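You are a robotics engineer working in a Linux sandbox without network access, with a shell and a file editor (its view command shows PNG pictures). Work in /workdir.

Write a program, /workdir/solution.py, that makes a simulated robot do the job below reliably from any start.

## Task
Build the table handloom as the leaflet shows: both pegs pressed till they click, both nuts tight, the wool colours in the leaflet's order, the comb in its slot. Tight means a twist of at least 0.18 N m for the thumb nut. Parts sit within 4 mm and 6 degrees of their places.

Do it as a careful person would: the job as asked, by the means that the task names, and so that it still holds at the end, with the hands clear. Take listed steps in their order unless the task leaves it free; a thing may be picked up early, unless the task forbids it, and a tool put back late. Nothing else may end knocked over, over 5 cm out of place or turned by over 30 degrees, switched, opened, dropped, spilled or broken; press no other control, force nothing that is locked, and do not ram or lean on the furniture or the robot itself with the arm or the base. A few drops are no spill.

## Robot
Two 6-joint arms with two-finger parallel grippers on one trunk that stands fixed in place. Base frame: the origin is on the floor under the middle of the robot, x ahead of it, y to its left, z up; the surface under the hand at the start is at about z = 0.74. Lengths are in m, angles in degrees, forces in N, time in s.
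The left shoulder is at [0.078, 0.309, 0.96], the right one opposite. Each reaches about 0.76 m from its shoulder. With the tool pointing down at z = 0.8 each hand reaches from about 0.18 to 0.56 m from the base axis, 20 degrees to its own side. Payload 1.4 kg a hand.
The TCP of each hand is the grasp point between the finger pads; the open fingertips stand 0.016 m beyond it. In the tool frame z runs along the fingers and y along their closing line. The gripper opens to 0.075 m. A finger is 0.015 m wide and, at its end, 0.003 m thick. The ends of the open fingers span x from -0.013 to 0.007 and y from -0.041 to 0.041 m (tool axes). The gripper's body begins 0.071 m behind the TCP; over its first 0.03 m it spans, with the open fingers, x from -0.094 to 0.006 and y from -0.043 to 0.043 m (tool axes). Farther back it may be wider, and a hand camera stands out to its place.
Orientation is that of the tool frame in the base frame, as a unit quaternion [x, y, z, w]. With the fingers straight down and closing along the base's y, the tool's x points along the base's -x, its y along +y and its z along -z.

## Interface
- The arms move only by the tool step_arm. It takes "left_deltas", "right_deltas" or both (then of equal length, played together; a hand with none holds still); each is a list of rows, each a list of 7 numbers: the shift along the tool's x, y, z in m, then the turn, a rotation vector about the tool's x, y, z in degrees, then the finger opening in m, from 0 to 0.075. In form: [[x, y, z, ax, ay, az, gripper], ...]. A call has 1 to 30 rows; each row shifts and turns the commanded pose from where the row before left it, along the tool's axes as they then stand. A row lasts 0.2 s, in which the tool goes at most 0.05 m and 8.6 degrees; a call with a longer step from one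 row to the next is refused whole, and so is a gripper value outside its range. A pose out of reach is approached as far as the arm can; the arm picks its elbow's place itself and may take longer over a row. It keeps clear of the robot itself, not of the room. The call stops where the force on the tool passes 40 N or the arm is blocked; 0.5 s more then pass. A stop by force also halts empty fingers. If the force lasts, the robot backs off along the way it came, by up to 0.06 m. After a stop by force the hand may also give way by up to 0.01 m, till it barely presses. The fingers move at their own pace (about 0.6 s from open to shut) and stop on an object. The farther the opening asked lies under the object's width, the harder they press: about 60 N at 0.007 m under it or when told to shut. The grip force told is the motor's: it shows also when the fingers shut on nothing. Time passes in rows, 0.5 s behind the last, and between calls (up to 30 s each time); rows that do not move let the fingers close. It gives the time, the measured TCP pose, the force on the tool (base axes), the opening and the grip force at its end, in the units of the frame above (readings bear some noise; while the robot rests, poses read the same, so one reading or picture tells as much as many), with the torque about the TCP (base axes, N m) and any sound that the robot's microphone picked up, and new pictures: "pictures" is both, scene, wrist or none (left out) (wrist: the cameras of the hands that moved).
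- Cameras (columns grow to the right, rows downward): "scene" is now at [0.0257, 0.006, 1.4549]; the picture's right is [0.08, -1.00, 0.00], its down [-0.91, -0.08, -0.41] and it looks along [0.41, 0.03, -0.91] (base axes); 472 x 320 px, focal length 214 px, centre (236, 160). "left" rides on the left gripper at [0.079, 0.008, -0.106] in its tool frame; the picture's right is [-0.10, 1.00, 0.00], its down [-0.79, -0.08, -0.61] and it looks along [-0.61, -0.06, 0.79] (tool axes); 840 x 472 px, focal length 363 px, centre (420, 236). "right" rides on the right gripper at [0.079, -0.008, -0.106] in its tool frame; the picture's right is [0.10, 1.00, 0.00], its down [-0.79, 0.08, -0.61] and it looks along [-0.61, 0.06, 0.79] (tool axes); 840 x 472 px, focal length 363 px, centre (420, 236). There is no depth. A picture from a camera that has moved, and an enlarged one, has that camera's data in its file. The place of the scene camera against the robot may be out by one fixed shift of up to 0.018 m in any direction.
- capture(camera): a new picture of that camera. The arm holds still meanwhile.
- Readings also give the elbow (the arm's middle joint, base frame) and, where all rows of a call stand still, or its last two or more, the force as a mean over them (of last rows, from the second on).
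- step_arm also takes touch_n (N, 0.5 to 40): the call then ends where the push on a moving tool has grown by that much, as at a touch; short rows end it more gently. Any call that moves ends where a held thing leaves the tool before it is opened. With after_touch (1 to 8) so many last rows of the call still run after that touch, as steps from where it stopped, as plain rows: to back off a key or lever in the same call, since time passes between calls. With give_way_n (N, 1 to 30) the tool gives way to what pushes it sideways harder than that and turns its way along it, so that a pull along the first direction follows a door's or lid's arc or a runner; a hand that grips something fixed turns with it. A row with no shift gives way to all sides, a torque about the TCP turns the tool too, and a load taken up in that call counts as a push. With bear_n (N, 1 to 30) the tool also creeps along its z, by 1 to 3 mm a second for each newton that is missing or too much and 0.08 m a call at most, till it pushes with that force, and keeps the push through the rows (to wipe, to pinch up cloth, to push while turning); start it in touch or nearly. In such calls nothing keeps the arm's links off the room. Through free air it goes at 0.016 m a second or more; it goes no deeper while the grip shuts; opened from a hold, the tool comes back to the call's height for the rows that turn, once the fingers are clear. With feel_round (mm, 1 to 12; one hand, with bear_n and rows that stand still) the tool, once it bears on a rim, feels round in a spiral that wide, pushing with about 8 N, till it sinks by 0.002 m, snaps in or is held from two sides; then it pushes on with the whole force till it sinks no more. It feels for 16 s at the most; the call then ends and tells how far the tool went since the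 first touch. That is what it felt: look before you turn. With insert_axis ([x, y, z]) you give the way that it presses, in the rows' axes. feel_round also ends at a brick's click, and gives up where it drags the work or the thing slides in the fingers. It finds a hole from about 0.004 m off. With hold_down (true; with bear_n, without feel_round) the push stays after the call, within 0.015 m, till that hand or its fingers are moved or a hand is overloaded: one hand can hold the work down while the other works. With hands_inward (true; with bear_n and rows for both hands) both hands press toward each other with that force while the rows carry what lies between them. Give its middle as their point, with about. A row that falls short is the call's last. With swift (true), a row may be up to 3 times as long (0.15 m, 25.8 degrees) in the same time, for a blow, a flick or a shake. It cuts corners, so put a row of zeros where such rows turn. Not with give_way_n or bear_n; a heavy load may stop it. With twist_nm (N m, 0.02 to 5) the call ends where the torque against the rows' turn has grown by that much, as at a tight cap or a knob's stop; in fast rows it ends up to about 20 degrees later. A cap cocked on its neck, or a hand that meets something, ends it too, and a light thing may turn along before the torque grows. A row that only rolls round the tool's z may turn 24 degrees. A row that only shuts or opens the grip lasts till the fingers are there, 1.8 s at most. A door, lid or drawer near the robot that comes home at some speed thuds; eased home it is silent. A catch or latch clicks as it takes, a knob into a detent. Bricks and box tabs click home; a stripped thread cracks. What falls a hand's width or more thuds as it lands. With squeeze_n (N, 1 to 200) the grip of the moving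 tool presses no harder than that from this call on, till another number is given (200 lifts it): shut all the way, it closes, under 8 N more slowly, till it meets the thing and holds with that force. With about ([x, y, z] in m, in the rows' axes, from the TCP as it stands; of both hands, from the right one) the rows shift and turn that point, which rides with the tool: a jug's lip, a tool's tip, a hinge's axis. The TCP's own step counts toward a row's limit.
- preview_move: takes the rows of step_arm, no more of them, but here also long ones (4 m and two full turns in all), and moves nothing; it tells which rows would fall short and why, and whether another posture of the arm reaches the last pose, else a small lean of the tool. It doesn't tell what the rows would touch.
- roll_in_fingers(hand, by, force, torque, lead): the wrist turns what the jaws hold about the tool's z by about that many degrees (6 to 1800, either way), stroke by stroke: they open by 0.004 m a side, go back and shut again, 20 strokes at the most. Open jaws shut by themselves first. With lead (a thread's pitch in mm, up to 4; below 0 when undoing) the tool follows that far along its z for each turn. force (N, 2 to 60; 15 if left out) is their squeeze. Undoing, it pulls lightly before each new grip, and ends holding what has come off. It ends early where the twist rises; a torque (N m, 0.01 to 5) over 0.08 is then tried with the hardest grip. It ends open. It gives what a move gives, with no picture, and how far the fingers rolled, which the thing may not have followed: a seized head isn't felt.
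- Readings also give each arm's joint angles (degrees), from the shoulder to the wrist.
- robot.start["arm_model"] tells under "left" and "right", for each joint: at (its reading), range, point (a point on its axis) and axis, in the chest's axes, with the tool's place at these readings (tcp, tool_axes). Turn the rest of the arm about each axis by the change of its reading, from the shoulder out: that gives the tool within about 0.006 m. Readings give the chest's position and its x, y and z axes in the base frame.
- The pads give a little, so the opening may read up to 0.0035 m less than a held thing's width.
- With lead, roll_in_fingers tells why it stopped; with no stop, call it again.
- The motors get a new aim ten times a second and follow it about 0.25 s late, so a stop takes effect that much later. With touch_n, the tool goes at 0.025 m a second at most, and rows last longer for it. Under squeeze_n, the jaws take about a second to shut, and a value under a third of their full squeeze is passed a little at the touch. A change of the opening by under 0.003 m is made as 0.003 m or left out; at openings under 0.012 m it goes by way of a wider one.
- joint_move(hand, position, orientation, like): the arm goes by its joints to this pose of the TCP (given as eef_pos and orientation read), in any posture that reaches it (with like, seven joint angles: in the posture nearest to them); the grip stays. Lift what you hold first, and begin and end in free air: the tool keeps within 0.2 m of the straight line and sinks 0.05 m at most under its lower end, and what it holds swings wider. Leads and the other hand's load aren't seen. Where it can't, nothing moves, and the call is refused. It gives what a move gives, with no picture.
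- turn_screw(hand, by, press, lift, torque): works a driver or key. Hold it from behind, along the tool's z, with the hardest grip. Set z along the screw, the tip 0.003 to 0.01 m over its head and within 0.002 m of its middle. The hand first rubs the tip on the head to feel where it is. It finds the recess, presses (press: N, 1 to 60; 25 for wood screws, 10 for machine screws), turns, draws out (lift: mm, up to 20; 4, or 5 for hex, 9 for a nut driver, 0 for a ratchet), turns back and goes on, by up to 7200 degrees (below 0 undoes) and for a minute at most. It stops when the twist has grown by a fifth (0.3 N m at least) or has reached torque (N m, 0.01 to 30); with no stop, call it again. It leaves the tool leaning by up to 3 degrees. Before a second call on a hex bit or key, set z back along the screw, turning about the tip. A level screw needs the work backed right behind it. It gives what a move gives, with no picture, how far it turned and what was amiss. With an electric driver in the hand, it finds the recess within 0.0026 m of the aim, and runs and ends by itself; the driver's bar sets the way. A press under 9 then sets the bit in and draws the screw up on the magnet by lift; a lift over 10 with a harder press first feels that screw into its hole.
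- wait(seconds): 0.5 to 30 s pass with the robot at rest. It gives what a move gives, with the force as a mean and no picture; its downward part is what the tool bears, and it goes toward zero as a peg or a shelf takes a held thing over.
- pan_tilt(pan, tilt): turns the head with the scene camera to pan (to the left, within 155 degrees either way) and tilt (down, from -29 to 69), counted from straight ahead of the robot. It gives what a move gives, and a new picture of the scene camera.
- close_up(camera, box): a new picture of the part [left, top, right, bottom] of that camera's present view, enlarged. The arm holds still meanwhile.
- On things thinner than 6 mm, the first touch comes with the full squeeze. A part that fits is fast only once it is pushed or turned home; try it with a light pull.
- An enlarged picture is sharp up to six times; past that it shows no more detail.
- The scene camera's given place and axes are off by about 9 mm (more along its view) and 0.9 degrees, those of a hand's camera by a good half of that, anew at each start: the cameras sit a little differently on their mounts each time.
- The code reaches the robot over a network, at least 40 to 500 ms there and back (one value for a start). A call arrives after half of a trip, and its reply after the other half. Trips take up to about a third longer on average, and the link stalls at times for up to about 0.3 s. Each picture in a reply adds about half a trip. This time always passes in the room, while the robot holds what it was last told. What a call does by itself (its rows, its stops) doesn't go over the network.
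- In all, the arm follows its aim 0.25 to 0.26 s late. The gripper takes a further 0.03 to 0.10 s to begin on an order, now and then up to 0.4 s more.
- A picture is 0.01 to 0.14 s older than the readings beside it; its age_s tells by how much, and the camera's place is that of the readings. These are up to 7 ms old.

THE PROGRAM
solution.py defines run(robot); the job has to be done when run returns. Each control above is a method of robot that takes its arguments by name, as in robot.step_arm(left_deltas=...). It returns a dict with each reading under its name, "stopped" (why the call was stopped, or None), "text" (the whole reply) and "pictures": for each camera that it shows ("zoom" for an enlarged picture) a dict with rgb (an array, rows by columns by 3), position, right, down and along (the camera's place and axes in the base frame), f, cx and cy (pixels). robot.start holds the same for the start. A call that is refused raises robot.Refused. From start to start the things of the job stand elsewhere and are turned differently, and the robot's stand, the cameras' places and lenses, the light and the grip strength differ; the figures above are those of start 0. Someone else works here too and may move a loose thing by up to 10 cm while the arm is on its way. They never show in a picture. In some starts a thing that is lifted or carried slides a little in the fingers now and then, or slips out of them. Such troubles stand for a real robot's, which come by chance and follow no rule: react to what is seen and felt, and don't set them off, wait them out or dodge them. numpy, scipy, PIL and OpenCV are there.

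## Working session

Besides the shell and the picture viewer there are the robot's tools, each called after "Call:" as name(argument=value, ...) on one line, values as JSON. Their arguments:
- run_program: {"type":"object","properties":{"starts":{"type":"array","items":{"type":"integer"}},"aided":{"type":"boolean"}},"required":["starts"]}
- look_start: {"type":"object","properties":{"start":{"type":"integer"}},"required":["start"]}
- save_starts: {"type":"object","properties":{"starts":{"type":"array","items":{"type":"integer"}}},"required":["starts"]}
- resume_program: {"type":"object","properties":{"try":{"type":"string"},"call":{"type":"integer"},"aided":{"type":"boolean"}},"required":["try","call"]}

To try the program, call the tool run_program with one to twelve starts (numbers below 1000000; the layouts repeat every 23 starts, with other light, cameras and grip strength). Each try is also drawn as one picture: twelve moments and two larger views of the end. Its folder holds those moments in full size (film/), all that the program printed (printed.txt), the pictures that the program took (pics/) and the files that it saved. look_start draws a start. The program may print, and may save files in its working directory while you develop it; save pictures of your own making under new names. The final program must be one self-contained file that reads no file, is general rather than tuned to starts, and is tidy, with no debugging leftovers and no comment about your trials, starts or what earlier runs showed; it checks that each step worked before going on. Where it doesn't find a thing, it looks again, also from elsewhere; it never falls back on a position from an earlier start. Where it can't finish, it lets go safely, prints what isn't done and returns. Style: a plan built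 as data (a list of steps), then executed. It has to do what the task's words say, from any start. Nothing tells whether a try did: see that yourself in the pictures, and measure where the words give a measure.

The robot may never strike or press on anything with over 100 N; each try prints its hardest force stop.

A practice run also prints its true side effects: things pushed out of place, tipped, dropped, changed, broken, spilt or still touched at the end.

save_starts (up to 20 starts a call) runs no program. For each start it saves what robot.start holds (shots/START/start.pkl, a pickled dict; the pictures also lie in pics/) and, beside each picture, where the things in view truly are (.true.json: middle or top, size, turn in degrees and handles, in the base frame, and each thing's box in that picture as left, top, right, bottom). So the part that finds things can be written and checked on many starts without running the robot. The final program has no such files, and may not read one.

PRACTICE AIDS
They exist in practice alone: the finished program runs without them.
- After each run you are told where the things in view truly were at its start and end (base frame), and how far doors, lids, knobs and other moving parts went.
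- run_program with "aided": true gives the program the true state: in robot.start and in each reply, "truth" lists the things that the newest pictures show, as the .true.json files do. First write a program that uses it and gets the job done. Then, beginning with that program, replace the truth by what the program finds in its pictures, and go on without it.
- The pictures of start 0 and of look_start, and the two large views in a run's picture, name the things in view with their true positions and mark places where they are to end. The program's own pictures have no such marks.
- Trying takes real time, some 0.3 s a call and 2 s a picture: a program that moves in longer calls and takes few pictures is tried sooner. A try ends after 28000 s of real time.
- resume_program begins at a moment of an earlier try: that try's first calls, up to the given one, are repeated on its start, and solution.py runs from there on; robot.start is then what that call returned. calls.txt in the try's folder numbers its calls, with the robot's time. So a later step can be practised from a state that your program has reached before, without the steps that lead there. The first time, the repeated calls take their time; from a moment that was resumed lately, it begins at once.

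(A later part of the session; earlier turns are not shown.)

```bash
cd /workdir; ls; ls src dev runs; wc -l src/*; cat src/10_math.py src/20_shapes.py
```

```text
dev
mont.py
pics
runs
shots
solution.py
src
start0
v
dev:
_all.py
build.py
cams.pkl
draw.py
e1.py
e2.py
e3.py
e4.py
err.pkl
fit.py
geo.pkl
geo.py
hooks.py
kin.py
lib.py
m1.py
m2.py
m3.py
m4.py
m5.py
m6.py
m7.py
m8.py
mot0.py
p1.py
p2.py
p3.py
t.py
truth.py
tsurvey.py
vis.py

runs:
002_start1
003_start0
004_start0
005_start0
006_start0
007_start0
007_start2
008_start0
009_start0
009_start1
009_start10
009_start11
009_start2
009_start3
009_start4
009_start5
009_start6
009_start7
009_start8
009_start9
010_start0
011_start0
011_start9
012_start4
012_start8
012_start9

src:
10_math.py
20_shapes.py
30_vision.py
35_node.py
40_arm.py
50_world.py
55_survey.py
60_bench.py
   97 src/10_math.py
  224 src/20_shapes.py
  205 src/30_vision.py
   29 src/35_node.py
  207 src/40_arm.py
  114 src/50_world.py
  141 src/55_survey.py
  178 src/60_bench.py
 1195 total
"""Builds the table handloom.

The arms read their own pose only roughly, so every part is found, measured in the fingers and
steered home by fitting its edges to pictures. The work is a list of steps (PLAN) that run() carries out.
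"""
import itertools

import cv2
import numpy as np
from scipy.spatial import ConvexHull
from scipy.spatial.transform import Rotation

TABLE = .74          # height of the table top; all poses are told in a frame that has it level there
TRAY = .006          # height of a tray's floor over the table
UP = np.array([0., 0., 1.])


class Trouble(Exception):
    """A step did not come out as it should."""


class Slipped(Trouble):
    """The part has left the fingers."""


# ---------------------------------------------------------------- poses

def unit(v):
    v = np.asarray(v, float)
    return v / np.maximum(np.linalg.norm(v, axis=-1, keepdims=True), 1e-12)


def skew(v):
    return np.array([[0, -v[2], v[1]], [v[2], 0, -v[0]], [-v[1], v[0], 0]])


def rot(v):
    return cv2.Rodrigues(np.array(v, float))[0]


def rotvec(R):
    return Rotation.from_matrix(R).as_rotvec()


def pose(R=np.eye(3), p=(0, 0, 0)):
    T = np.eye(4)
    T[:3, :3], T[:3, 3] = R, p
    return T


def shift(x=0., y=0., z=0.):
    return pose(p=(x, y, z))


def turn(axis, degrees):
    return pose(rot(np.eye(3)['xyz'.index(axis)] * np.radians(degrees)))


def inv(T):
    return pose(T[:3, :3].T, -T[:3, :3].T @ T[:3, 3])


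def apply(T, P):
    return np.asarray(P, float) @ T[:3, :3].T + T[:3, 3]


def nudge(T, e, pivot=None):
    """T shifted by e[:3] and turned by e[3:] about the pivot (its own origin if none), in the outer axes."""
    R, pivot = rot(e[3:]), T[:3, 3] if pivot is None else pivot
    return pose(R @ T[:3, :3], pivot + R @ (T[:3, 3] - pivot) + e[:3])


def gap(A, B):
    """The nudge that takes pose A to pose B."""
    return np.r_[B[:3, 3] - A[:3, 3], rotvec(B[:3, :3] @ A[:3, :3].T)]


def norm(v):
    return float(np.linalg.norm(v))


def angle(a, b):
    return float(np.degrees(np.arccos(np.clip(unit(a) @ unit(b), -1, 1))))


def between(A, B, step, degrees):
    """Poses on the straight way from A (left out) to B."""
    e = gap(A, B)
    n = int(max(1, np.ceil(norm(e[:3]) / step), np.ceil(np.degrees(norm(e[3:])) / degrees)))
    return [nudge(A, e * (i + 1) / n) for i in range(n)]


def hand_pose(yaw, pitch, p):
    """Fingers pointing down at p, then pitched forward and yawed."""
    return shift(*p) @ turn('z', yaw) @ turn('y', 180 - pitch)


# ---------------------------------------------------------------- shapes

def corners(x, y, z):
    return list(itertools.product(x, y, z))


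class Shape:
    """A rigid thing as edge samples (to find it in pictures) and convex solids (for what it hides or hits)."""

    def __init__(self, step=.003):
        self.step, self.cones, self.solids = step, [], []
        self.edges, self.skin = np.zeros((0, 12)), np.zeros((0, 3))
        self.sharp = np.inf   # the edges from this one on are rounded, and show only as outlines

    def line(self, a, b, n1, n2):
        """An edge from a to b between faces with these normals."""
        a, b = np.array(a, float), np.array(b, float)
        steps = norm(b - a) / self.step
        n = int(np.clip(steps, 1, 10 + steps / 3))
        P = a + (b - a) * ((np.arange(n) + .5) / n)[:, None]
        self.edges = np.vstack([self.edges, np.c_[P, np.tile(np.r_[unit(b - a), n1, n2], (n, 1))]])
        return self

    def solid(self, points, edges=True):
        points = np.array(points, float)
        hull = ConvexHull(points)
        planes, skin = hull.equations, [self.skin, points[hull.vertices]]
        self.solids.append(np.unique(planes.round(6), axis=0))
        for i, triangle in enumerate(hull.simplices):
            for k, j in enumerate(hull.neighbors[i]):
                if j > i and planes[i, :3] @ planes[j, :3] < .99:
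                    a, b = points[np.delete(triangle, k)]
                    skin.append(np.linspace(a, b, int(norm(b - a) / .012) + 2)[1:-1])
                    if edges:
                        self.line(a, b, planes[i, :3], planes[j, :3])
        self.skin = np.vstack(skin)
        self.middle = (self.skin.min(0) + self.skin.max(0)) / 2
        self.radius = np.linalg.norm(self.skin - self.middle, axis=1).max()
        counts = [len(s) for s in self.solids]
        self.planes, self.first = np.vstack(self.solids), np.cumsum([0] + counts[:-1])
        return self

    def box(self, x, y, z, edges=True):
        return self.solid(corners(x, y, z), edges)

    def ring(self, T, r, z, side, face):
        n = int(np.clip(9 * r / self.step, 12, 40))
        a = (np.arange(n) + .5) * 2 * np.pi / n
        out, R = np.c_[np.cos(a), np.sin(a), 0 * a], T[:3, :3].T
        normals = [(out * m[0] + UP * m[1]) @ R for m in (side, face)]
        self.edges = np.vstack([self.edges, np.c_[apply(T, out * r + UP * z), np.cross(UP, out) @ R, *normals]])

    def lathe(self, profile, T=np.eye(4), bore=0.):
        """A turned body; the profile lists (radius, height) from the foot up."""
        profile = np.array(profile, float)
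        normals = [(0, -1)] + [(b, -a) for a, b in unit(np.diff(profile, axis=0))] + [(0, 1)]
        for i, (r, z) in enumerate(profile):
            if np.dot(normals[i], normals[i + 1]) < .6:
                self.ring(T, r, z, normals[i], normals[i + 1])
            if i and z > profile[i - 1, 1] + 1e-5:
                self.cones.append((T, *profile[i - 1], r, z))
                around = np.arange(10) * np.pi / 5
                rims = [(q * np.cos(b), q * np.sin(b), h) for q, h in profile[i - 1:i + 1] for b in around]
                self.solid(apply(T, rims), False)
        if bore:
            self.ring(T, bore, profile[-1, 1], (0, 1), (0, 1))
        return self

    def pocket(self, x, y, z):
        c = [(x[0], y[0], z), (x[1], y[0], z), (x[1], y[1], z), (x[0], y[1], z)]
        for i in range(4):
            self.line(c[i - 1], c[i], UP, UP)
        return self

    def distance(self, P):
        """How far the points are outside the shape, at least."""
        heights = P @ self.planes[:, :3].T + self.planes[:, 3]
        return np.maximum.reduceat(heights, self.first, axis=1).min(1)

    def hides(self, P, eye, margin):
        """Which of the points the shape, grown by the margin, hides from the eye."""
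        hidden = np.zeros(len(P), bool)
        near = np.linalg.norm(np.cross(unit(eye - P), self.middle - P), axis=1) < self.radius + 2 * abs(margin)
        if near.any():
            P = P[near]
            rate = (eye - P) @ self.planes[:, :3].T
            t = (margin - P @ self.planes[:, :3].T - self.planes[:, 3]) / np.where(rate == 0, 1e-12, rate)
            enter = np.maximum.reduceat(np.where(rate < 0, t, 0), self.first, axis=1)
            leave = np.minimum.reduceat(np.where(rate >= 0, t, 1), self.first, axis=1)
            hidden[near] = (np.maximum(enter, 0) < np.minimum(leave, 1)).any(1)
        return hidden

    def outline(self, eye):
        """Points, directions and weights of the edges that an eye at this place sees."""
        E = self.edges
        sight = unit(eye - E[:, :3])
        a, b = (sight * E[:, 6:9]).sum(1), (sight * E[:, 9:12]).sum(1)
        keep = np.where(np.arange(len(E)) < self.sharp, np.maximum(a, b) > .1, a * b < 0)
        P, D, W = [E[keep, :3]], [E[keep, 3:6]], [np.where(np.minimum(a, b) < 0, 1, .7)[keep]]
        for T, r0, z0, r1, z1 in self.cones:
            e = apply(inv(T), eye)
            c = (r0 + (r1 - r0) / (z1 - z0) * (e[2] - z0)) / max(np.hypot(e[0], e[1]), 1e-9)
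            if abs(c) < .98:
                n = int(np.clip((z1 - z0) / self.step * 1.3, 1, 12))
                for side in np.arctan2(e[1], e[0]) + np.arccos(c) * np.array([-1, 1]):
                    p0, p1 = apply(T, [(r * np.cos(side), r * np.sin(side), z) for r, z in ((r0, z0), (r1, z1))])
                    P.append(p0 + (p1 - p0) * ((np.arange(n) + .5) / n)[:, None])
                    D.append(np.tile(unit(p1 - p0), (n, 1)))
                    W.append(np.ones(n))
        P, D, W = np.vstack(P), np.vstack(D), np.concatenate(W)
        seen = ~self.hides(P, eye, -.0003) if self.solids else np.ones(len(P), bool)
        return P[seen], D[seen], W[seen]


def clearance(a, A, b, B):
    """About how far shape a at pose A is from shape b at pose B (below zero: they overlap)."""
    T = inv(B) @ A
    apart = norm(apply(T, a.middle) - b.middle) - a.radius - b.radius
    if apart > .03:
        return apart
    least = .03
    for one, other, U in ((a, b, T), (b, a, inv(T))):
        P = apply(U, one.skin)
        P = P[np.linalg.norm(P - other.middle, axis=1) < other.radius + .03]
        if len(P):
            least = min(least, other.distance(P).min())
    return least


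# The loom's frame: origin under the middle of the base, x to the back, y to the left, z up.
DECK = .036                      # top of the base
FOOT = .006                      # floor of the mortises
POST = .1652                     # an upright's length without its stud
POST_X, POST_Y = .035, .11       # the mortises' middles
PEG_X, PEG_Y = -.060, .085       # the pins for the pegs
SLOT_X = -.062                   # the comb's slot
SEATS = .0487 + .044 * np.arange(3)   # floors of an upright's hooks, over its foot
SEAT_X = -.027                   # middle of a hook, from the middle of the upright
RAIL = .014                      # the rail's thickness
PIN_Y = .027 * (2.5 - np.arange(6))   # the bobbins' pins, from left to right


def base_shape():
    s = Shape(.004).box((-.078, .078), (-.132, .132), (0, DECK))
    s.step = .002
    for k in (-1, 1):
        s.pocket(POST_X + np.array([-.0155, .0155]), k * POST_Y + np.array([-.0084, .0084]), DECK)
        s.lathe([(.0039, DECK), (.0039, .052), (.0031, .054)], shift(PEG_X, k * PEG_Y))
    return s.pocket(SLOT_X + np.array([-.0056, .0056]), (-.0232, .0232), DECK)


def upright_shape():
    y = (-.008, .008)
    s = Shape().solid(corners((-.015, .015), y, (.004, POST)) + corners((-.0135, .0135), (-.0065, .0065), (0,)))
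    for z in SEATS:
        s.box((-.042, -.015), y, (z - .0073, z)).box((-.021, -.015), y, (z, z + .009))
        s.solid(corners((-.042, -.033), y, (z, z + .010)) + corners((-.042, -.0365), y, (z + .0135,)))
    return s.lathe([(.003, POST), (.003, .191)])


def rail_shape():
    s = Shape().box((-.0117, .0117), (-.099, .099), (0, RAIL))
    for k in (-1, 1):
        s.lathe([(.016, 0), (.016, RAIL)], shift(y=k * POST_Y), .0033)
    for y in PIN_Y:
        s.lathe([(.0029, RAIL), (.0029, .0385), (.002, .04)], shift(y=y))
    return s


def rod_shape(r):
    a, reach = (np.arange(8) + .5) * np.pi / 4, r / np.cos(np.pi / 8)
    s = Shape().solid([(reach * np.cos(b), y, reach * np.sin(b)) for b in a for y in (-.1, .1)])
    for k in (-1, 1):
        s.lathe([(.005, .1), (.005, .1248)], turn('x', 90 * k))
    return s


def comb_shape():
    s = Shape(.002).box((-.0036, .0036), (-.0206, .0206), (0, .026)).box((-.0047, .0047), (-.022, .022), (.026, .036))
    s.sharp, wide, flat = len(s.edges), (-.009, .009), (-.007, .007)
    return s.solid(corners(wide, flat, (.036, .0832)) + corners(flat, wide, (.036, .0832)) + corners(flat, flat, (.085,)))


SHAPES = {
    'base': base_shape(),
    'upright': upright_shape(),
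    'rail': rail_shape(),
    'beam': rod_shape(.0115),
    'heddle': rod_shape(.008),
    'comb': comb_shape(),
    'nut': Shape(.002).lathe([(.008, 0), (.008, .0058), (.0146, .0058), (.0146, .018)], bore=.00325),
    'peg': Shape(.002).lathe([(.011, 0), (.011, .02), (.007, .028), (.007, .036), (.011, .042), (.011, .046), (.006, .0485)]),
    'bobbin': Shape(.002).lathe([(.0114, 0), (.0114, .0032), (.0109, .0032), (.0109, .0328), (.0114, .0328), (.0114, .036)],
                                bore=.0034),
}


def finger_outline(width):
    """The edges of the fingers as the hand's own camera sees them, in the tool's frame."""
    s = Shape(.002)
    eye = unit((.079, 0, -.106))
    for k in (-1, 1):
        V = np.array([(7.6, 1.9, 13), (7.7, 6.6, -13.9), (8.5, 24.6, -59), (5.5, 0, 15.4), (-7.8, -.2, 13.1), (-43.7, 1.1, -32.3)])
        V = (V / 1000 + (0, width / 2, 0)) * (1, k, 1)
        for a, b in ((0, 1), (1, 2), (3, 4), (4, 5), (0, 3)):
            s.line(V[a], V[b], eye, -eye)
    return s


def gripper_shape(width, camera):
    """The fingers and the gripper's body in the tool's frame; with the camera, also all that lies behind them."""
    s = Shape()
    sections = [((-.008, .007), .0025, .0155), ((-.030, .008), .007, -.014), ((-.070, .0085), .025, -.059), ((-.094, .0085), .029, -.071)]
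    for k in (-1, 1):
        rims = [corners(x, (k * width / 2, k * (width / 2 + thick)), (z,)) for x, thick, z in sections]
        for a, b in zip(rims, rims[1:]):
            s.solid(a + b, False)
    s.box((-.094, .0085), (-.045, .045), (-.101, -.061), False)
    if camera:
        s.box((-.082, -.006), (-.038, .038), (-.21, -.101), False)
        s.box((-.01, .08), (-.012, .012), (-.135, -.108), False).box((.064, .108), (-.024, .024), (-.138, -.092), False)
    return s
```

```bash
cd /workdir; cat src/30_vision.py src/35_node.py src/40_arm.py
```

```text
# ---------------------------------------------------------------- pictures

class View:
    """One picture with its camera."""

    def __init__(self, picture):
        self.rgb = picture['rgb']
        axes = np.array([picture[k] for k in ('right', 'down', 'along')], float).T
        self.T = pose(Rotation.from_matrix(axes).as_matrix(), picture['position'])
        self.f, self.c = picture['f'], np.array([picture['cx'], picture['cy']]) - .5
        self.size = np.array(self.rgb.shape[1::-1])
        self.cache = {}

    def pixel(self, P):
        """Where points in the camera's frame show."""
        P = np.asarray(P)
        return self.c + self.f * P[..., :2] / np.maximum(P[..., 2:], .005)

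    def inside(self, uv, border=3):
        return ((uv > border) & (uv < self.size - 1 - border)).all(-1)

    def tones(self, blur):
        """Brightness and two colour differences, the colours stressed so that shadows count for less."""
        if blur not in self.cache:
            mix = np.array([[1 / 3, 1 / 3, 1 / 3], [1.6, 0, -1.6], [-1.2, 2.4, -1.2]], np.float32)
            self.cache[blur] = cv2.transform(cv2.GaussianBlur(self.rgb.astype(np.float32), (0, 0), blur), mix)
        return self.cache[blur]

    def slopes(self, blur):
        """Each pixel's edge as a vector with twice the edge's angle and a length of up to one."""
        if ('slopes', blur) not in self.cache:
            tones = self.tones(blur)
            light = cv2.GaussianBlur(tones[..., 0], (0, 0), 2 * blur) + 14
            gx, gy = (cv2.Sobel(tones, cv2.CV_32F, *d, ksize=3, scale=1 / 8) for d in ((1, 0), (0, 1)))
            xx, yy, xy = (np.einsum('ijk,ijk->ij', a, b) for a, b in ((gx, gx), (gy, gy), (gx, gy)))
            slope = np.sqrt(xx + yy + 1e-9)
            weight = 1 / (slope + light * np.float32(.05 / blur)) / slope
            self.cache['slopes', blur] = np.dstack([(xx - yy) * weight, 2 * xy * weight])
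        return self.cache['slopes', blur]

    @staticmethod
    def sample(image, uv):
        flat = uv.reshape(-1, uv.shape[-2], 2).astype(np.float32)
        out = [cv2.remap(image, flat[i:i + 30000], None, cv2.INTER_LINEAR, borderMode=cv2.BORDER_REPLICATE)
               for i in range(0, len(flat), 30000)]
        return np.concatenate(out).reshape(*uv.shape[:-1], -1)

    def edge_scores(self, uv, normal, blur):
        """How well points lie on edges of the picture that have their normals: from -1 to 1."""
        m, nx, ny = self.sample(self.slopes(blur), uv), normal[..., 0], normal[..., 1]
        return (m[..., 0] * (nx * nx - ny * ny) + m[..., 1] * 2 * nx * ny) * self.inside(uv)

    def find_edges(self, uv, normal, reach):
        """The way along each normal to the likeliest edge in the picture, and that edge's strength."""
        step = max(.5, reach / 12)
        s = np.arange(-int(reach / step) - 2, int(reach / step) + 3) * step
        along = normal[:, ::-1] * [1, -1]
        line = uv[:, None] + s[None, :, None] * normal[:, None]
        image = self.tones(.8 if reach < 9 else 1.5)
        profile = sum(self.sample(image, line + k * along[:, None]) for k in (-2, -1, 0, 1, 2)) / 5
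        g = np.linalg.norm(profile[:, 2:] - profile[:, :-2], axis=2) / (2 * step) / (profile[..., :1].mean(1) + 14)
        s, mid, before, after = s[2:-2], g[:, 1:-1], g[:, :-2], g[:, 2:]
        merit = (mid >= before) * (mid > after) * mid / (mid + .06) * np.exp(-1.2 * (s / reach) ** 2)
        i, k = np.arange(len(uv)), merit.argmax(1)
        m, a, b = mid[i, k], before[i, k], after[i, k]
        offset = s[k] + step * np.clip(.5 * (b - a) / np.maximum(2 * m - a - b, 1e-9), -.5, .5)
        return offset, np.where(merit[i, k] > 0, m, 0)


def stitch(tiles):
    """One picture made of enlargements of the same view."""
    f = tiles[0]['f']
    spans = np.array([[(np.array(c) - (t['cx'], t['cy'])) * f / t['f'] for c in ((0, 0), t['rgb'].shape[1::-1])] for t in tiles])
    low = spans[:, 0].min(0)
    size = tuple(int(n) for n in spans[:, 1].max(0) - low)
    total, weight = np.zeros((size[1], size[0], 3), np.float32), np.zeros((size[1], size[0], 1), np.float32)
    for t, (corner, _) in zip(tiles, spans):
        k = f / t['f']
        M = np.c_[k * np.eye(2), corner - low + (k - 1) / 2]
        total += cv2.warpAffine(t['rgb'].astype(np.float32), M, size)
        weight += cv2.warpAffine(np.ones(t['rgb'].shape[:2], np.float32), M, size)[..., None]
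    return dict(tiles[0], rgb=(total / np.maximum(weight, 1e-3)).astype(np.uint8), cx=-low[0], cy=-low[1])


def image_normals(P, D):
    """Normals, in the picture, of edges through P along D (camera frame)."""
    d = D[..., :2] - P[..., :2] * D[..., 2:] / np.maximum(P[..., 2:], .005)
    return unit(d[..., ::-1] * [1, -1])


class Fit:
    """Finds the unknowns x, in units of their prior spread, at which shapes' edges meet the pictures' edges.

    sights lists (view, shape, group); the shapes of a group are expected to be off by about the same way.
    place(x) gives each sight's pose in its camera's frame.
    blockers(x) gives, for each sight, a list of (shape, pose in the camera's frame, margin) that may hide it.
    """

    def __init__(self, sights, place, size, blockers=None):
        self.sights, self.place, self.size, self.blockers = sights, place, size, blockers

    def edges(self, x, border=3):
        """For each sight, the edge points that should show."""
        out = []
        blockers = self.blockers(x) if self.blockers else [[]] * len(self.sights)
        for (view, shape, _), T, others in zip(self.sights, self.place(x), blockers):
            P, D, W = shape.outline(inv(T)[:3, 3])
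            C = apply(T, P)
            keep = view.inside(view.pixel(C), border) & (C[:, 2] > .02)
            for other, U, margin in others:
                if keep.any():
                    V = inv(U)
                    keep[keep] = ~other.hides(apply(V, C[keep]), V[:3, 3], margin)
            out.append((P[keep], D[keep], W[keep]))
        return out

    def project(self, x, edges):
        """For each sight: pixels, normals and how the pixels move with x."""
        poses = np.array(self.place(x))
        change = np.array([np.array(self.place(x + 1e-3 * e)) - poses for e in np.eye(self.size)])[:, :, :3] * 1e3
        out = []
        for i, ((view, _, _), T, (P, D, _)) in enumerate(zip(self.sights, poses, edges)):
            C = apply(T, P)
            C[:, 2] = np.maximum(C[:, 2], .005)
            dC = (change[:, i] @ np.c_[P, np.ones(len(P))].T).T
            J = view.f / C[:, 2, None, None] * (dC[:, :2] - (C[:, :2] / C[:, 2:])[..., None] * dC[:, 2:])
            out.append((view.pixel(C), image_normals(C, D @ T[:3, :3].T), J))
        return out

    def step(self, x, A, weight, d, scales, noise):
        dx = np.zeros(self.size)
        for scale in scales:
            k = weight / (1 + ((d - A @ dx) / scale) ** 2) ** 2 / noise ** 2
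            H = A.T @ (A * k[:, None]) + np.eye(self.size)
            dx = np.linalg.solve(H, A.T @ (k * d) - x)
        return x + dx, np.linalg.inv(H)

    def starts(self, count):
        """Places to begin from: for each group, then for its halves, the shift that suits its edges best is sought."""
        zero = np.zeros(self.size)
        found = self.project(zero, self.edges(zero, -15))
        groups = {}
        for (view, _, group), entry in zip(self.sights, found):
            groups.setdefault((group, view), []).append(entry)
        groups = [(view, *(np.concatenate(a) for a in zip(*entries))) for (_, view), entries in groups.items()]
        for view, uv, normal, J in list(groups):
            if len(uv) > 60 and np.ptp(uv, axis=0).max() > 200:
                along = uv[:, np.ptp(uv, axis=0).argmax()]
                groups += [(view, uv[k], normal[k], J[k]) for k in (along < along.mean(), along >= along.mean())]
        beams = [(0., zero, np.eye(self.size))]
        for view, uv, normal, J in groups:
            if len(uv) < 12:
                continue
            every = len(uv) // 200 + 1
            uv, normal, J = uv[::every], normal[::every], J[::every]
            grown = []
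            for merit, x, cov in beams:
                M = J.mean(0)
                spread = M @ cov @ M.T + 4 * np.eye(2)
                span = min(3.5 * np.sqrt(np.linalg.eigvalsh(spread)[1]), 160)
                blur = 1.5 if span < 25 else 2.5 if span < 70 else 4.
                ticks = np.arange(-int(span / blur), int(span / blur) + 1) * blur
                grid = np.stack(np.meshgrid(ticks, ticks), -1)
                score = view.edge_scores(uv + J @ x + grid[:, :, None], normal, blur).mean(-1)
                score = score - .012 * np.einsum('...i,ij,...j', grid, np.linalg.inv(spread), grid)
                score = score.astype(np.float32)
                peaks = np.argwhere(score >= cv2.dilate(score, np.ones((3, 3))))
                gain = cov @ M.T @ np.linalg.inv(spread)
                for i, j in sorted(peaks, key=lambda p: -score[tuple(p)])[:count]:
                    grown.append((merit + score[i, j] * min(1, len(uv) / 60), x + gain @ grid[i, j], cov - gain @ M @ cov))
            beams = sorted(grown, key=lambda b: -b[0])[:count]
        return [x for _, x, _ in beams]

    def refine(self, x, reaches=(12, 8, 5, 3, 2, 2)):
        """Returns x, its covariance and, for each sight, the number of edge points and the share that matched."""
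        for turn_, reach in enumerate(reaches):
            if turn_ % 2 == 0:
                edges = self.edges(x)
            rows, weights, offsets, quality = [np.zeros((0, self.size))], [[]], [[]], []
            for (view, _, _), (_, _, W), (uv, normal, J) in zip(self.sights, edges, self.project(x, edges)):
                if len(uv) < 3:
                    quality.append((0, 0.))
                    continue
                d, strength = view.find_edges(uv, normal, reach)
                rows.append(np.einsum('pi,pik->pk', normal, J))
                weights.append(W * strength / (strength + .03) * (strength > .008) * min(1, 60 / len(uv)))
                offsets.append(d)
                quality.append((len(uv), float(np.mean((np.abs(d) < 1.2) & (strength > .015)))))
            x, cov = self.step(x, np.vstack(rows), np.concatenate(weights), np.concatenate(offsets),
                               np.array([1, .6, .4, .3]) * reach, .5 + .15 * reach)
        return x, cov, quality

    def solve(self, count=3, enough=.8):
        best = None
        for start in self.starts(count):
            x, cov, quality = self.refine(start)
            weights = np.array([min(n, 80) for n, _ in quality]) + 1e-9
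            merit = weights @ [share for _, share in quality] / weights.sum() - .001 * x @ x
            if best is None or merit > best[0]:
                best = merit, x, cov, quality
            if merit > enough:
                break
        return best[1:]


# ---------------------------------------------------------------- what is where

def spread(mm, degrees, lever=(0, 0, 0)):
    """A square root of a pose's covariance; the turns are about a point that lies the lever behind its origin."""
    M = np.eye(6)
    M[:3, 3:] = -skew(lever)
    sizes = np.r_[np.ones(3) * mm / 1000, np.radians(np.ones(3) * degrees)]
    return (M * sizes)[:, sizes > 0]


class Node:
    """Something with a pose (rel) on a parent, or in the room if it has none, and a doubt about that pose."""

    parent, rel, root = None, None, np.zeros((6, 0))

    @property
    def T(self):
        return self.rel if self.parent is None else self.parent.T @ self.rel

    def line(self):
        return (self.parent.line() if self.parent else []) + [self]

    def doubt(self):
        return self.root

    def learn(self, root, x, cov):
        self.rel = nudge(self.rel, root @ x)


# ---------------------------------------------------------------- arms

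def spin(axis, a):
    """Rotation matrices about one axis for an array of angles."""
    return Rotation.from_rotvec(np.multiply.outer(a, np.eye(3)[axis])).as_matrix()


class Kinematics:
    """An arm's angles: swing, shoulder, elbow, wrist pitch, wrist yaw and roll."""

    AHEAD = np.array([[0, 0, 1], [0, 1, 0], [-1, 0, 0.]])   # the tool's axes with the hand level and pointing ahead

    def __init__(self, model, chest):
        point, axis = np.array(model['point']) + chest, np.array(model['axis'])
        tcp, tool = np.array(model['tcp']) + chest, np.array(model['tool_axes'])
        self.root = np.r_[point[0, :2], point[1, 2]]
        self.lead = norm(point[1] - self.root)
        self.upper, self.fore = norm(point[3] - point[1]), norm(point[4] - point[3])
        self.crook = np.radians(model['at'][3] - angle(point[3] - point[1], point[4] - point[3]))
        self.neck = norm(np.cross(point[5] - point[4], axis[5]))
        self.wrist = np.array([(point[6] - tcp) @ tool[0], 0, (point[5] - tcp) @ tool[2]])
        self.limits = np.radians(np.array(model['range'])[[0, 1, 3, 4, 5, 6]])
        self.limits[0] = np.sort(self.limits[0] * axis[0, 2])
        self.limits[4] -= np.pi / 2

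    def angles(self, T):
        """The angles for a stack of poses; not a number where a pose is out of reach."""
        T = np.asarray(T)
        W = T[..., :3, :3] @ self.wrist + T[..., :3, 3] - self.root
        swing = np.arctan2(W[..., 1], W[..., 0])
        R = spin(2, -swing) @ T[..., :3, :3] @ self.AHEAD.T
        dip, yaw = np.arctan2(-R[..., 2, 0], R[..., 0, 0]), np.arcsin(np.clip(R[..., 1, 0], -1, 1))
        roll = np.arctan2(-R[..., 1, 2], R[..., 1, 1])
        out = np.hypot(W[..., 0], W[..., 1]) - self.lead - self.neck * np.cos(dip)
        high = W[..., 2] + self.neck * np.sin(dip)
        c = (out ** 2 + high ** 2 - self.upper ** 2 - self.fore ** 2) / (2 * self.upper * self.fore)
        bend = np.arccos(np.where(np.abs(c) < 1, c, np.nan))
        shoulder = np.arctan2(out, high) - np.arctan2(self.fore * np.sin(bend), self.upper + self.fore * c)
        elbow = bend + self.crook
        return np.stack([swing, shoulder, elbow, dip + np.pi / 2 - shoulder - elbow, yaw, roll], -1)

    def chain(self, q):
        """The tool's pose, and a point on and the direction of each joint's axis."""
        S = rot(UP * q[0])
        ahead, side = S[:, 0], S[:, 1]
        lean = lambda a: ahead * np.sin(a) + UP * np.cos(a)
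        dip = q[1] + q[2] + q[3] - np.pi / 2
        shoulder = self.root + self.lead * ahead
        elbow = shoulder + self.upper * lean(q[1])
        neck = elbow + self.fore * lean(q[1] + q[2] - self.crook)
        wrist = neck + self.neck * lean(dip + np.pi / 2)
        R = S @ rot((0, dip, 0)) @ rot((0, 0, q[4])) @ rot((q[5], 0, 0)) @ self.AHEAD
        points = np.array([self.root, shoulder, elbow, neck, wrist, wrist])
        return pose(R, wrist - R @ self.wrist), points, np.array([UP, side, side, side, lean(dip), R[:, 2]])

    def strain(self, T):
        """How awkward poses are: nought well inside the joints' ranges, endless outside them."""
        q = self.angles(T)
        room = np.degrees(np.minimum(q - self.limits[:, 0], self.limits[:, 1] - q))
        room[..., 2] = np.minimum(room[..., 2], np.degrees(q[..., 2] - self.crook) - 20)
        cost = (np.clip(1 - room / (30, 25, 35, 16, 35, 25), 0, None) ** 2).sum(-1)
        return np.where((room > 4).all(-1), cost, np.inf)


class Arm(Node):
    """One arm: its moves, and a running estimate of how far its hand truly is from its readings."""

    # spreads of the joints' offsets, of a shift and turn of the whole arm, and of the part that changes as it moves
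    SPREAD = np.r_[np.radians([1, 1.2, 1.5, 2.5, 2.5, 2.5]), [.016] * 3, np.radians([1] * 3), [.0035] * 3, np.radians([.7] * 3)]
    LIMB = Shape().box((-.04, .04), (-.04, .04), (-.13, .13), False)

    def __init__(self, robot, side):
        self.robot, self.side, self.sign = robot, side, 1 if side == 'left' else -1
        self.kin = Kinematics(robot.start['arm_model'][side], np.array(robot.start['chest position']))
        self.bias, self.cov = np.zeros(18), np.diag(self.SPREAD ** 2)
        self.read, self.held, self.shapes = None, None, {}
        self.note(robot.start)
        self.opening, self.aim = min(self.width, .075), self.read
        self.lens = Lens(robot, side, robot.start['pictures'][side], self)
        self.home = hand_pose(0, 0, (.19, self.sign * .53, .97))

    # What the arm knows of itself

    def note(self, reply):
        if self.side + '_eef_pos' not in reply:
            return
        read = pose(Rotation.from_quat(reply[self.side + '_orientation']).as_matrix(), reply[self.side + '_eef_pos'])
        if self.read is not None:
            keep = self.kept(read)
            fade = np.r_[np.ones(12), np.full(6, keep)]
            self.bias = self.bias * fade
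            self.cov = self.cov * np.outer(fade, fade) + np.diag((1 - fade ** 2) * self.SPREAD ** 2)
        self.read, self.width = read, reply[self.side + '_gripper_width']
        self.force = np.array(reply[self.side + '_ft_force'])

    def kept(self, read):
        e = gap(self.read, read)
        return np.exp(-norm(e[:3]) / .15 - norm(e[3:]) / 1.)

    def basis(self, read):
        """How the hand's error at these readings follows from the bias."""
        q = self.kin.angles(read)
        _, points, axes = self.kin.chain(np.nan_to_num(q, nan=.5))
        joints = np.vstack([np.cross(axes, read[:3, 3] - points).T, axes.T])
        whole = np.eye(6)
        whole[:3, 3:] = -skew(read[:3, 3] - (.45, 0, .85))
        return np.hstack([joints, whole, np.eye(6)])

    @property
    def rel(self):
        """Where the hand is believed to be."""
        return nudge(self.read, self.basis(self.read) @ self.bias)

    def reading_for(self, T):
        read = T
        for _ in range(2):
            read = nudge(T, -self.basis(read) @ (self.bias * np.r_[np.ones(12), np.full(6, self.kept(read))]))
        return read

    def doubt(self):
        """A square root of the covariance of the hand's pose."""
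        B = self.basis(self.read)
        return np.linalg.cholesky(B @ self.cov @ B.T + np.diag([.0012 ** 2] * 3 + [.003 ** 2] * 3))

    def learn(self, root, x, cov):
        """Takes in that the hand was seen off by root @ x, with that covariance of x."""
        B = self.basis(self.read)
        self.cov[12:, 12:] += np.diag([.0012 ** 2] * 3 + [.003 ** 2] * 3)
        prior = root @ root.T
        gain = self.cov @ B.T @ np.linalg.inv(prior)
        self.bias = self.bias + gain @ root @ x
        self.cov = self.cov - gain @ (prior - root @ cov @ root.T) @ gain.T

    def strain(self, T):
        """How awkward true poses of the hand are."""
        error = self.basis(self.read) @ (self.bias * np.r_[np.ones(12), np.zeros(6)])
        read = np.array(T)
        read[..., :3, :3] = rot(-error[3:]) @ read[..., :3, :3]
        read[..., :3, 3] -= error[:3]
        return self.kin.strain(read)

    def gripper(self, width=None, camera=True):
        key = round(self.width if width is None else width, 3), camera
        if key not in self.shapes:
            self.shapes[key] = gripper_shape(*key)
        return self.shapes[key]

    def limbs(self, T):
        """Boxes round the upper arm, the forearm and the wrist."""
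        q = self.kin.angles(T)
        if np.isnan(q).any():
            return []
        _, p, axes = self.kin.chain(q)
        out = []
        for a, b in ((p[1], p[2]), (p[2], p[3])):
            z = unit(b - a)
            out.append((self.LIMB, pose(np.c_[np.cross(axes[1], z), axes[1], z], (a + b) / 2)))
        return out + [(self.JOINT, pose(p=p[3])), (self.JOINT, pose(p=p[4]))]

    JOINT = Shape().box((-.04, .04), (-.04, .04), (-.04, .04), False)

    # Moves

    def rows(self, reads, step=.035, degrees=7.):
        """The rows that take the command through these readings."""
        out = []
        for target in reads:
            for T in between(self.aim, target, step, degrees):
                D = inv(self.aim) @ T
                out.append([float(v) for v in (*D[:3, 3], *np.degrees(rotvec(D[:3, :3])), self.opening)])
                self.aim = T
        return out

    def still(self, count=1):
        return [[0.] * 6 + [float(self.opening)]] * count

    def send(self, rows, free=False, **options):
        for i in range(0, len(rows), 30):
            reply = self.robot.step_arm(**{self.side + '_deltas': rows[i:i + 30]}, **options)
            if reply['stopped']:
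                break
        self.after(reply, free, reply['stopped'] or 'bear_n' in options)
        return reply

    def after(self, reply, free=False, lost=False):
        """Takes in a reply. The aim is where the hand would rest if nothing touched it."""
        self.note(reply)
        e = gap(self.aim, self.read)
        self.aim = self.read if lost else nudge(self.aim, e * (.6 if norm(e[:3]) < .004 else .9) * free)

    def follow(self, poses, step=.035, degrees=7., free=True, **options):
        """Moves the hand through these true poses."""
        return self.send(self.rows([self.reading_for(T) for T in poses], step, degrees), free, **options)

    def settle(self, T, within=.001, tries=4):
        """Brings the hand to T, making up for what it trails behind its command."""
        for _ in range(tries):
            self.follow([T], .012, 3.)
            e = gap(self.T, T)
            if norm(e[:2]) < within and abs(e[2]) < 1.5 * within:
                break

    def grip(self, opening, **options):
        self.opening = opening
        return self.send(self.still(3), **options)
```

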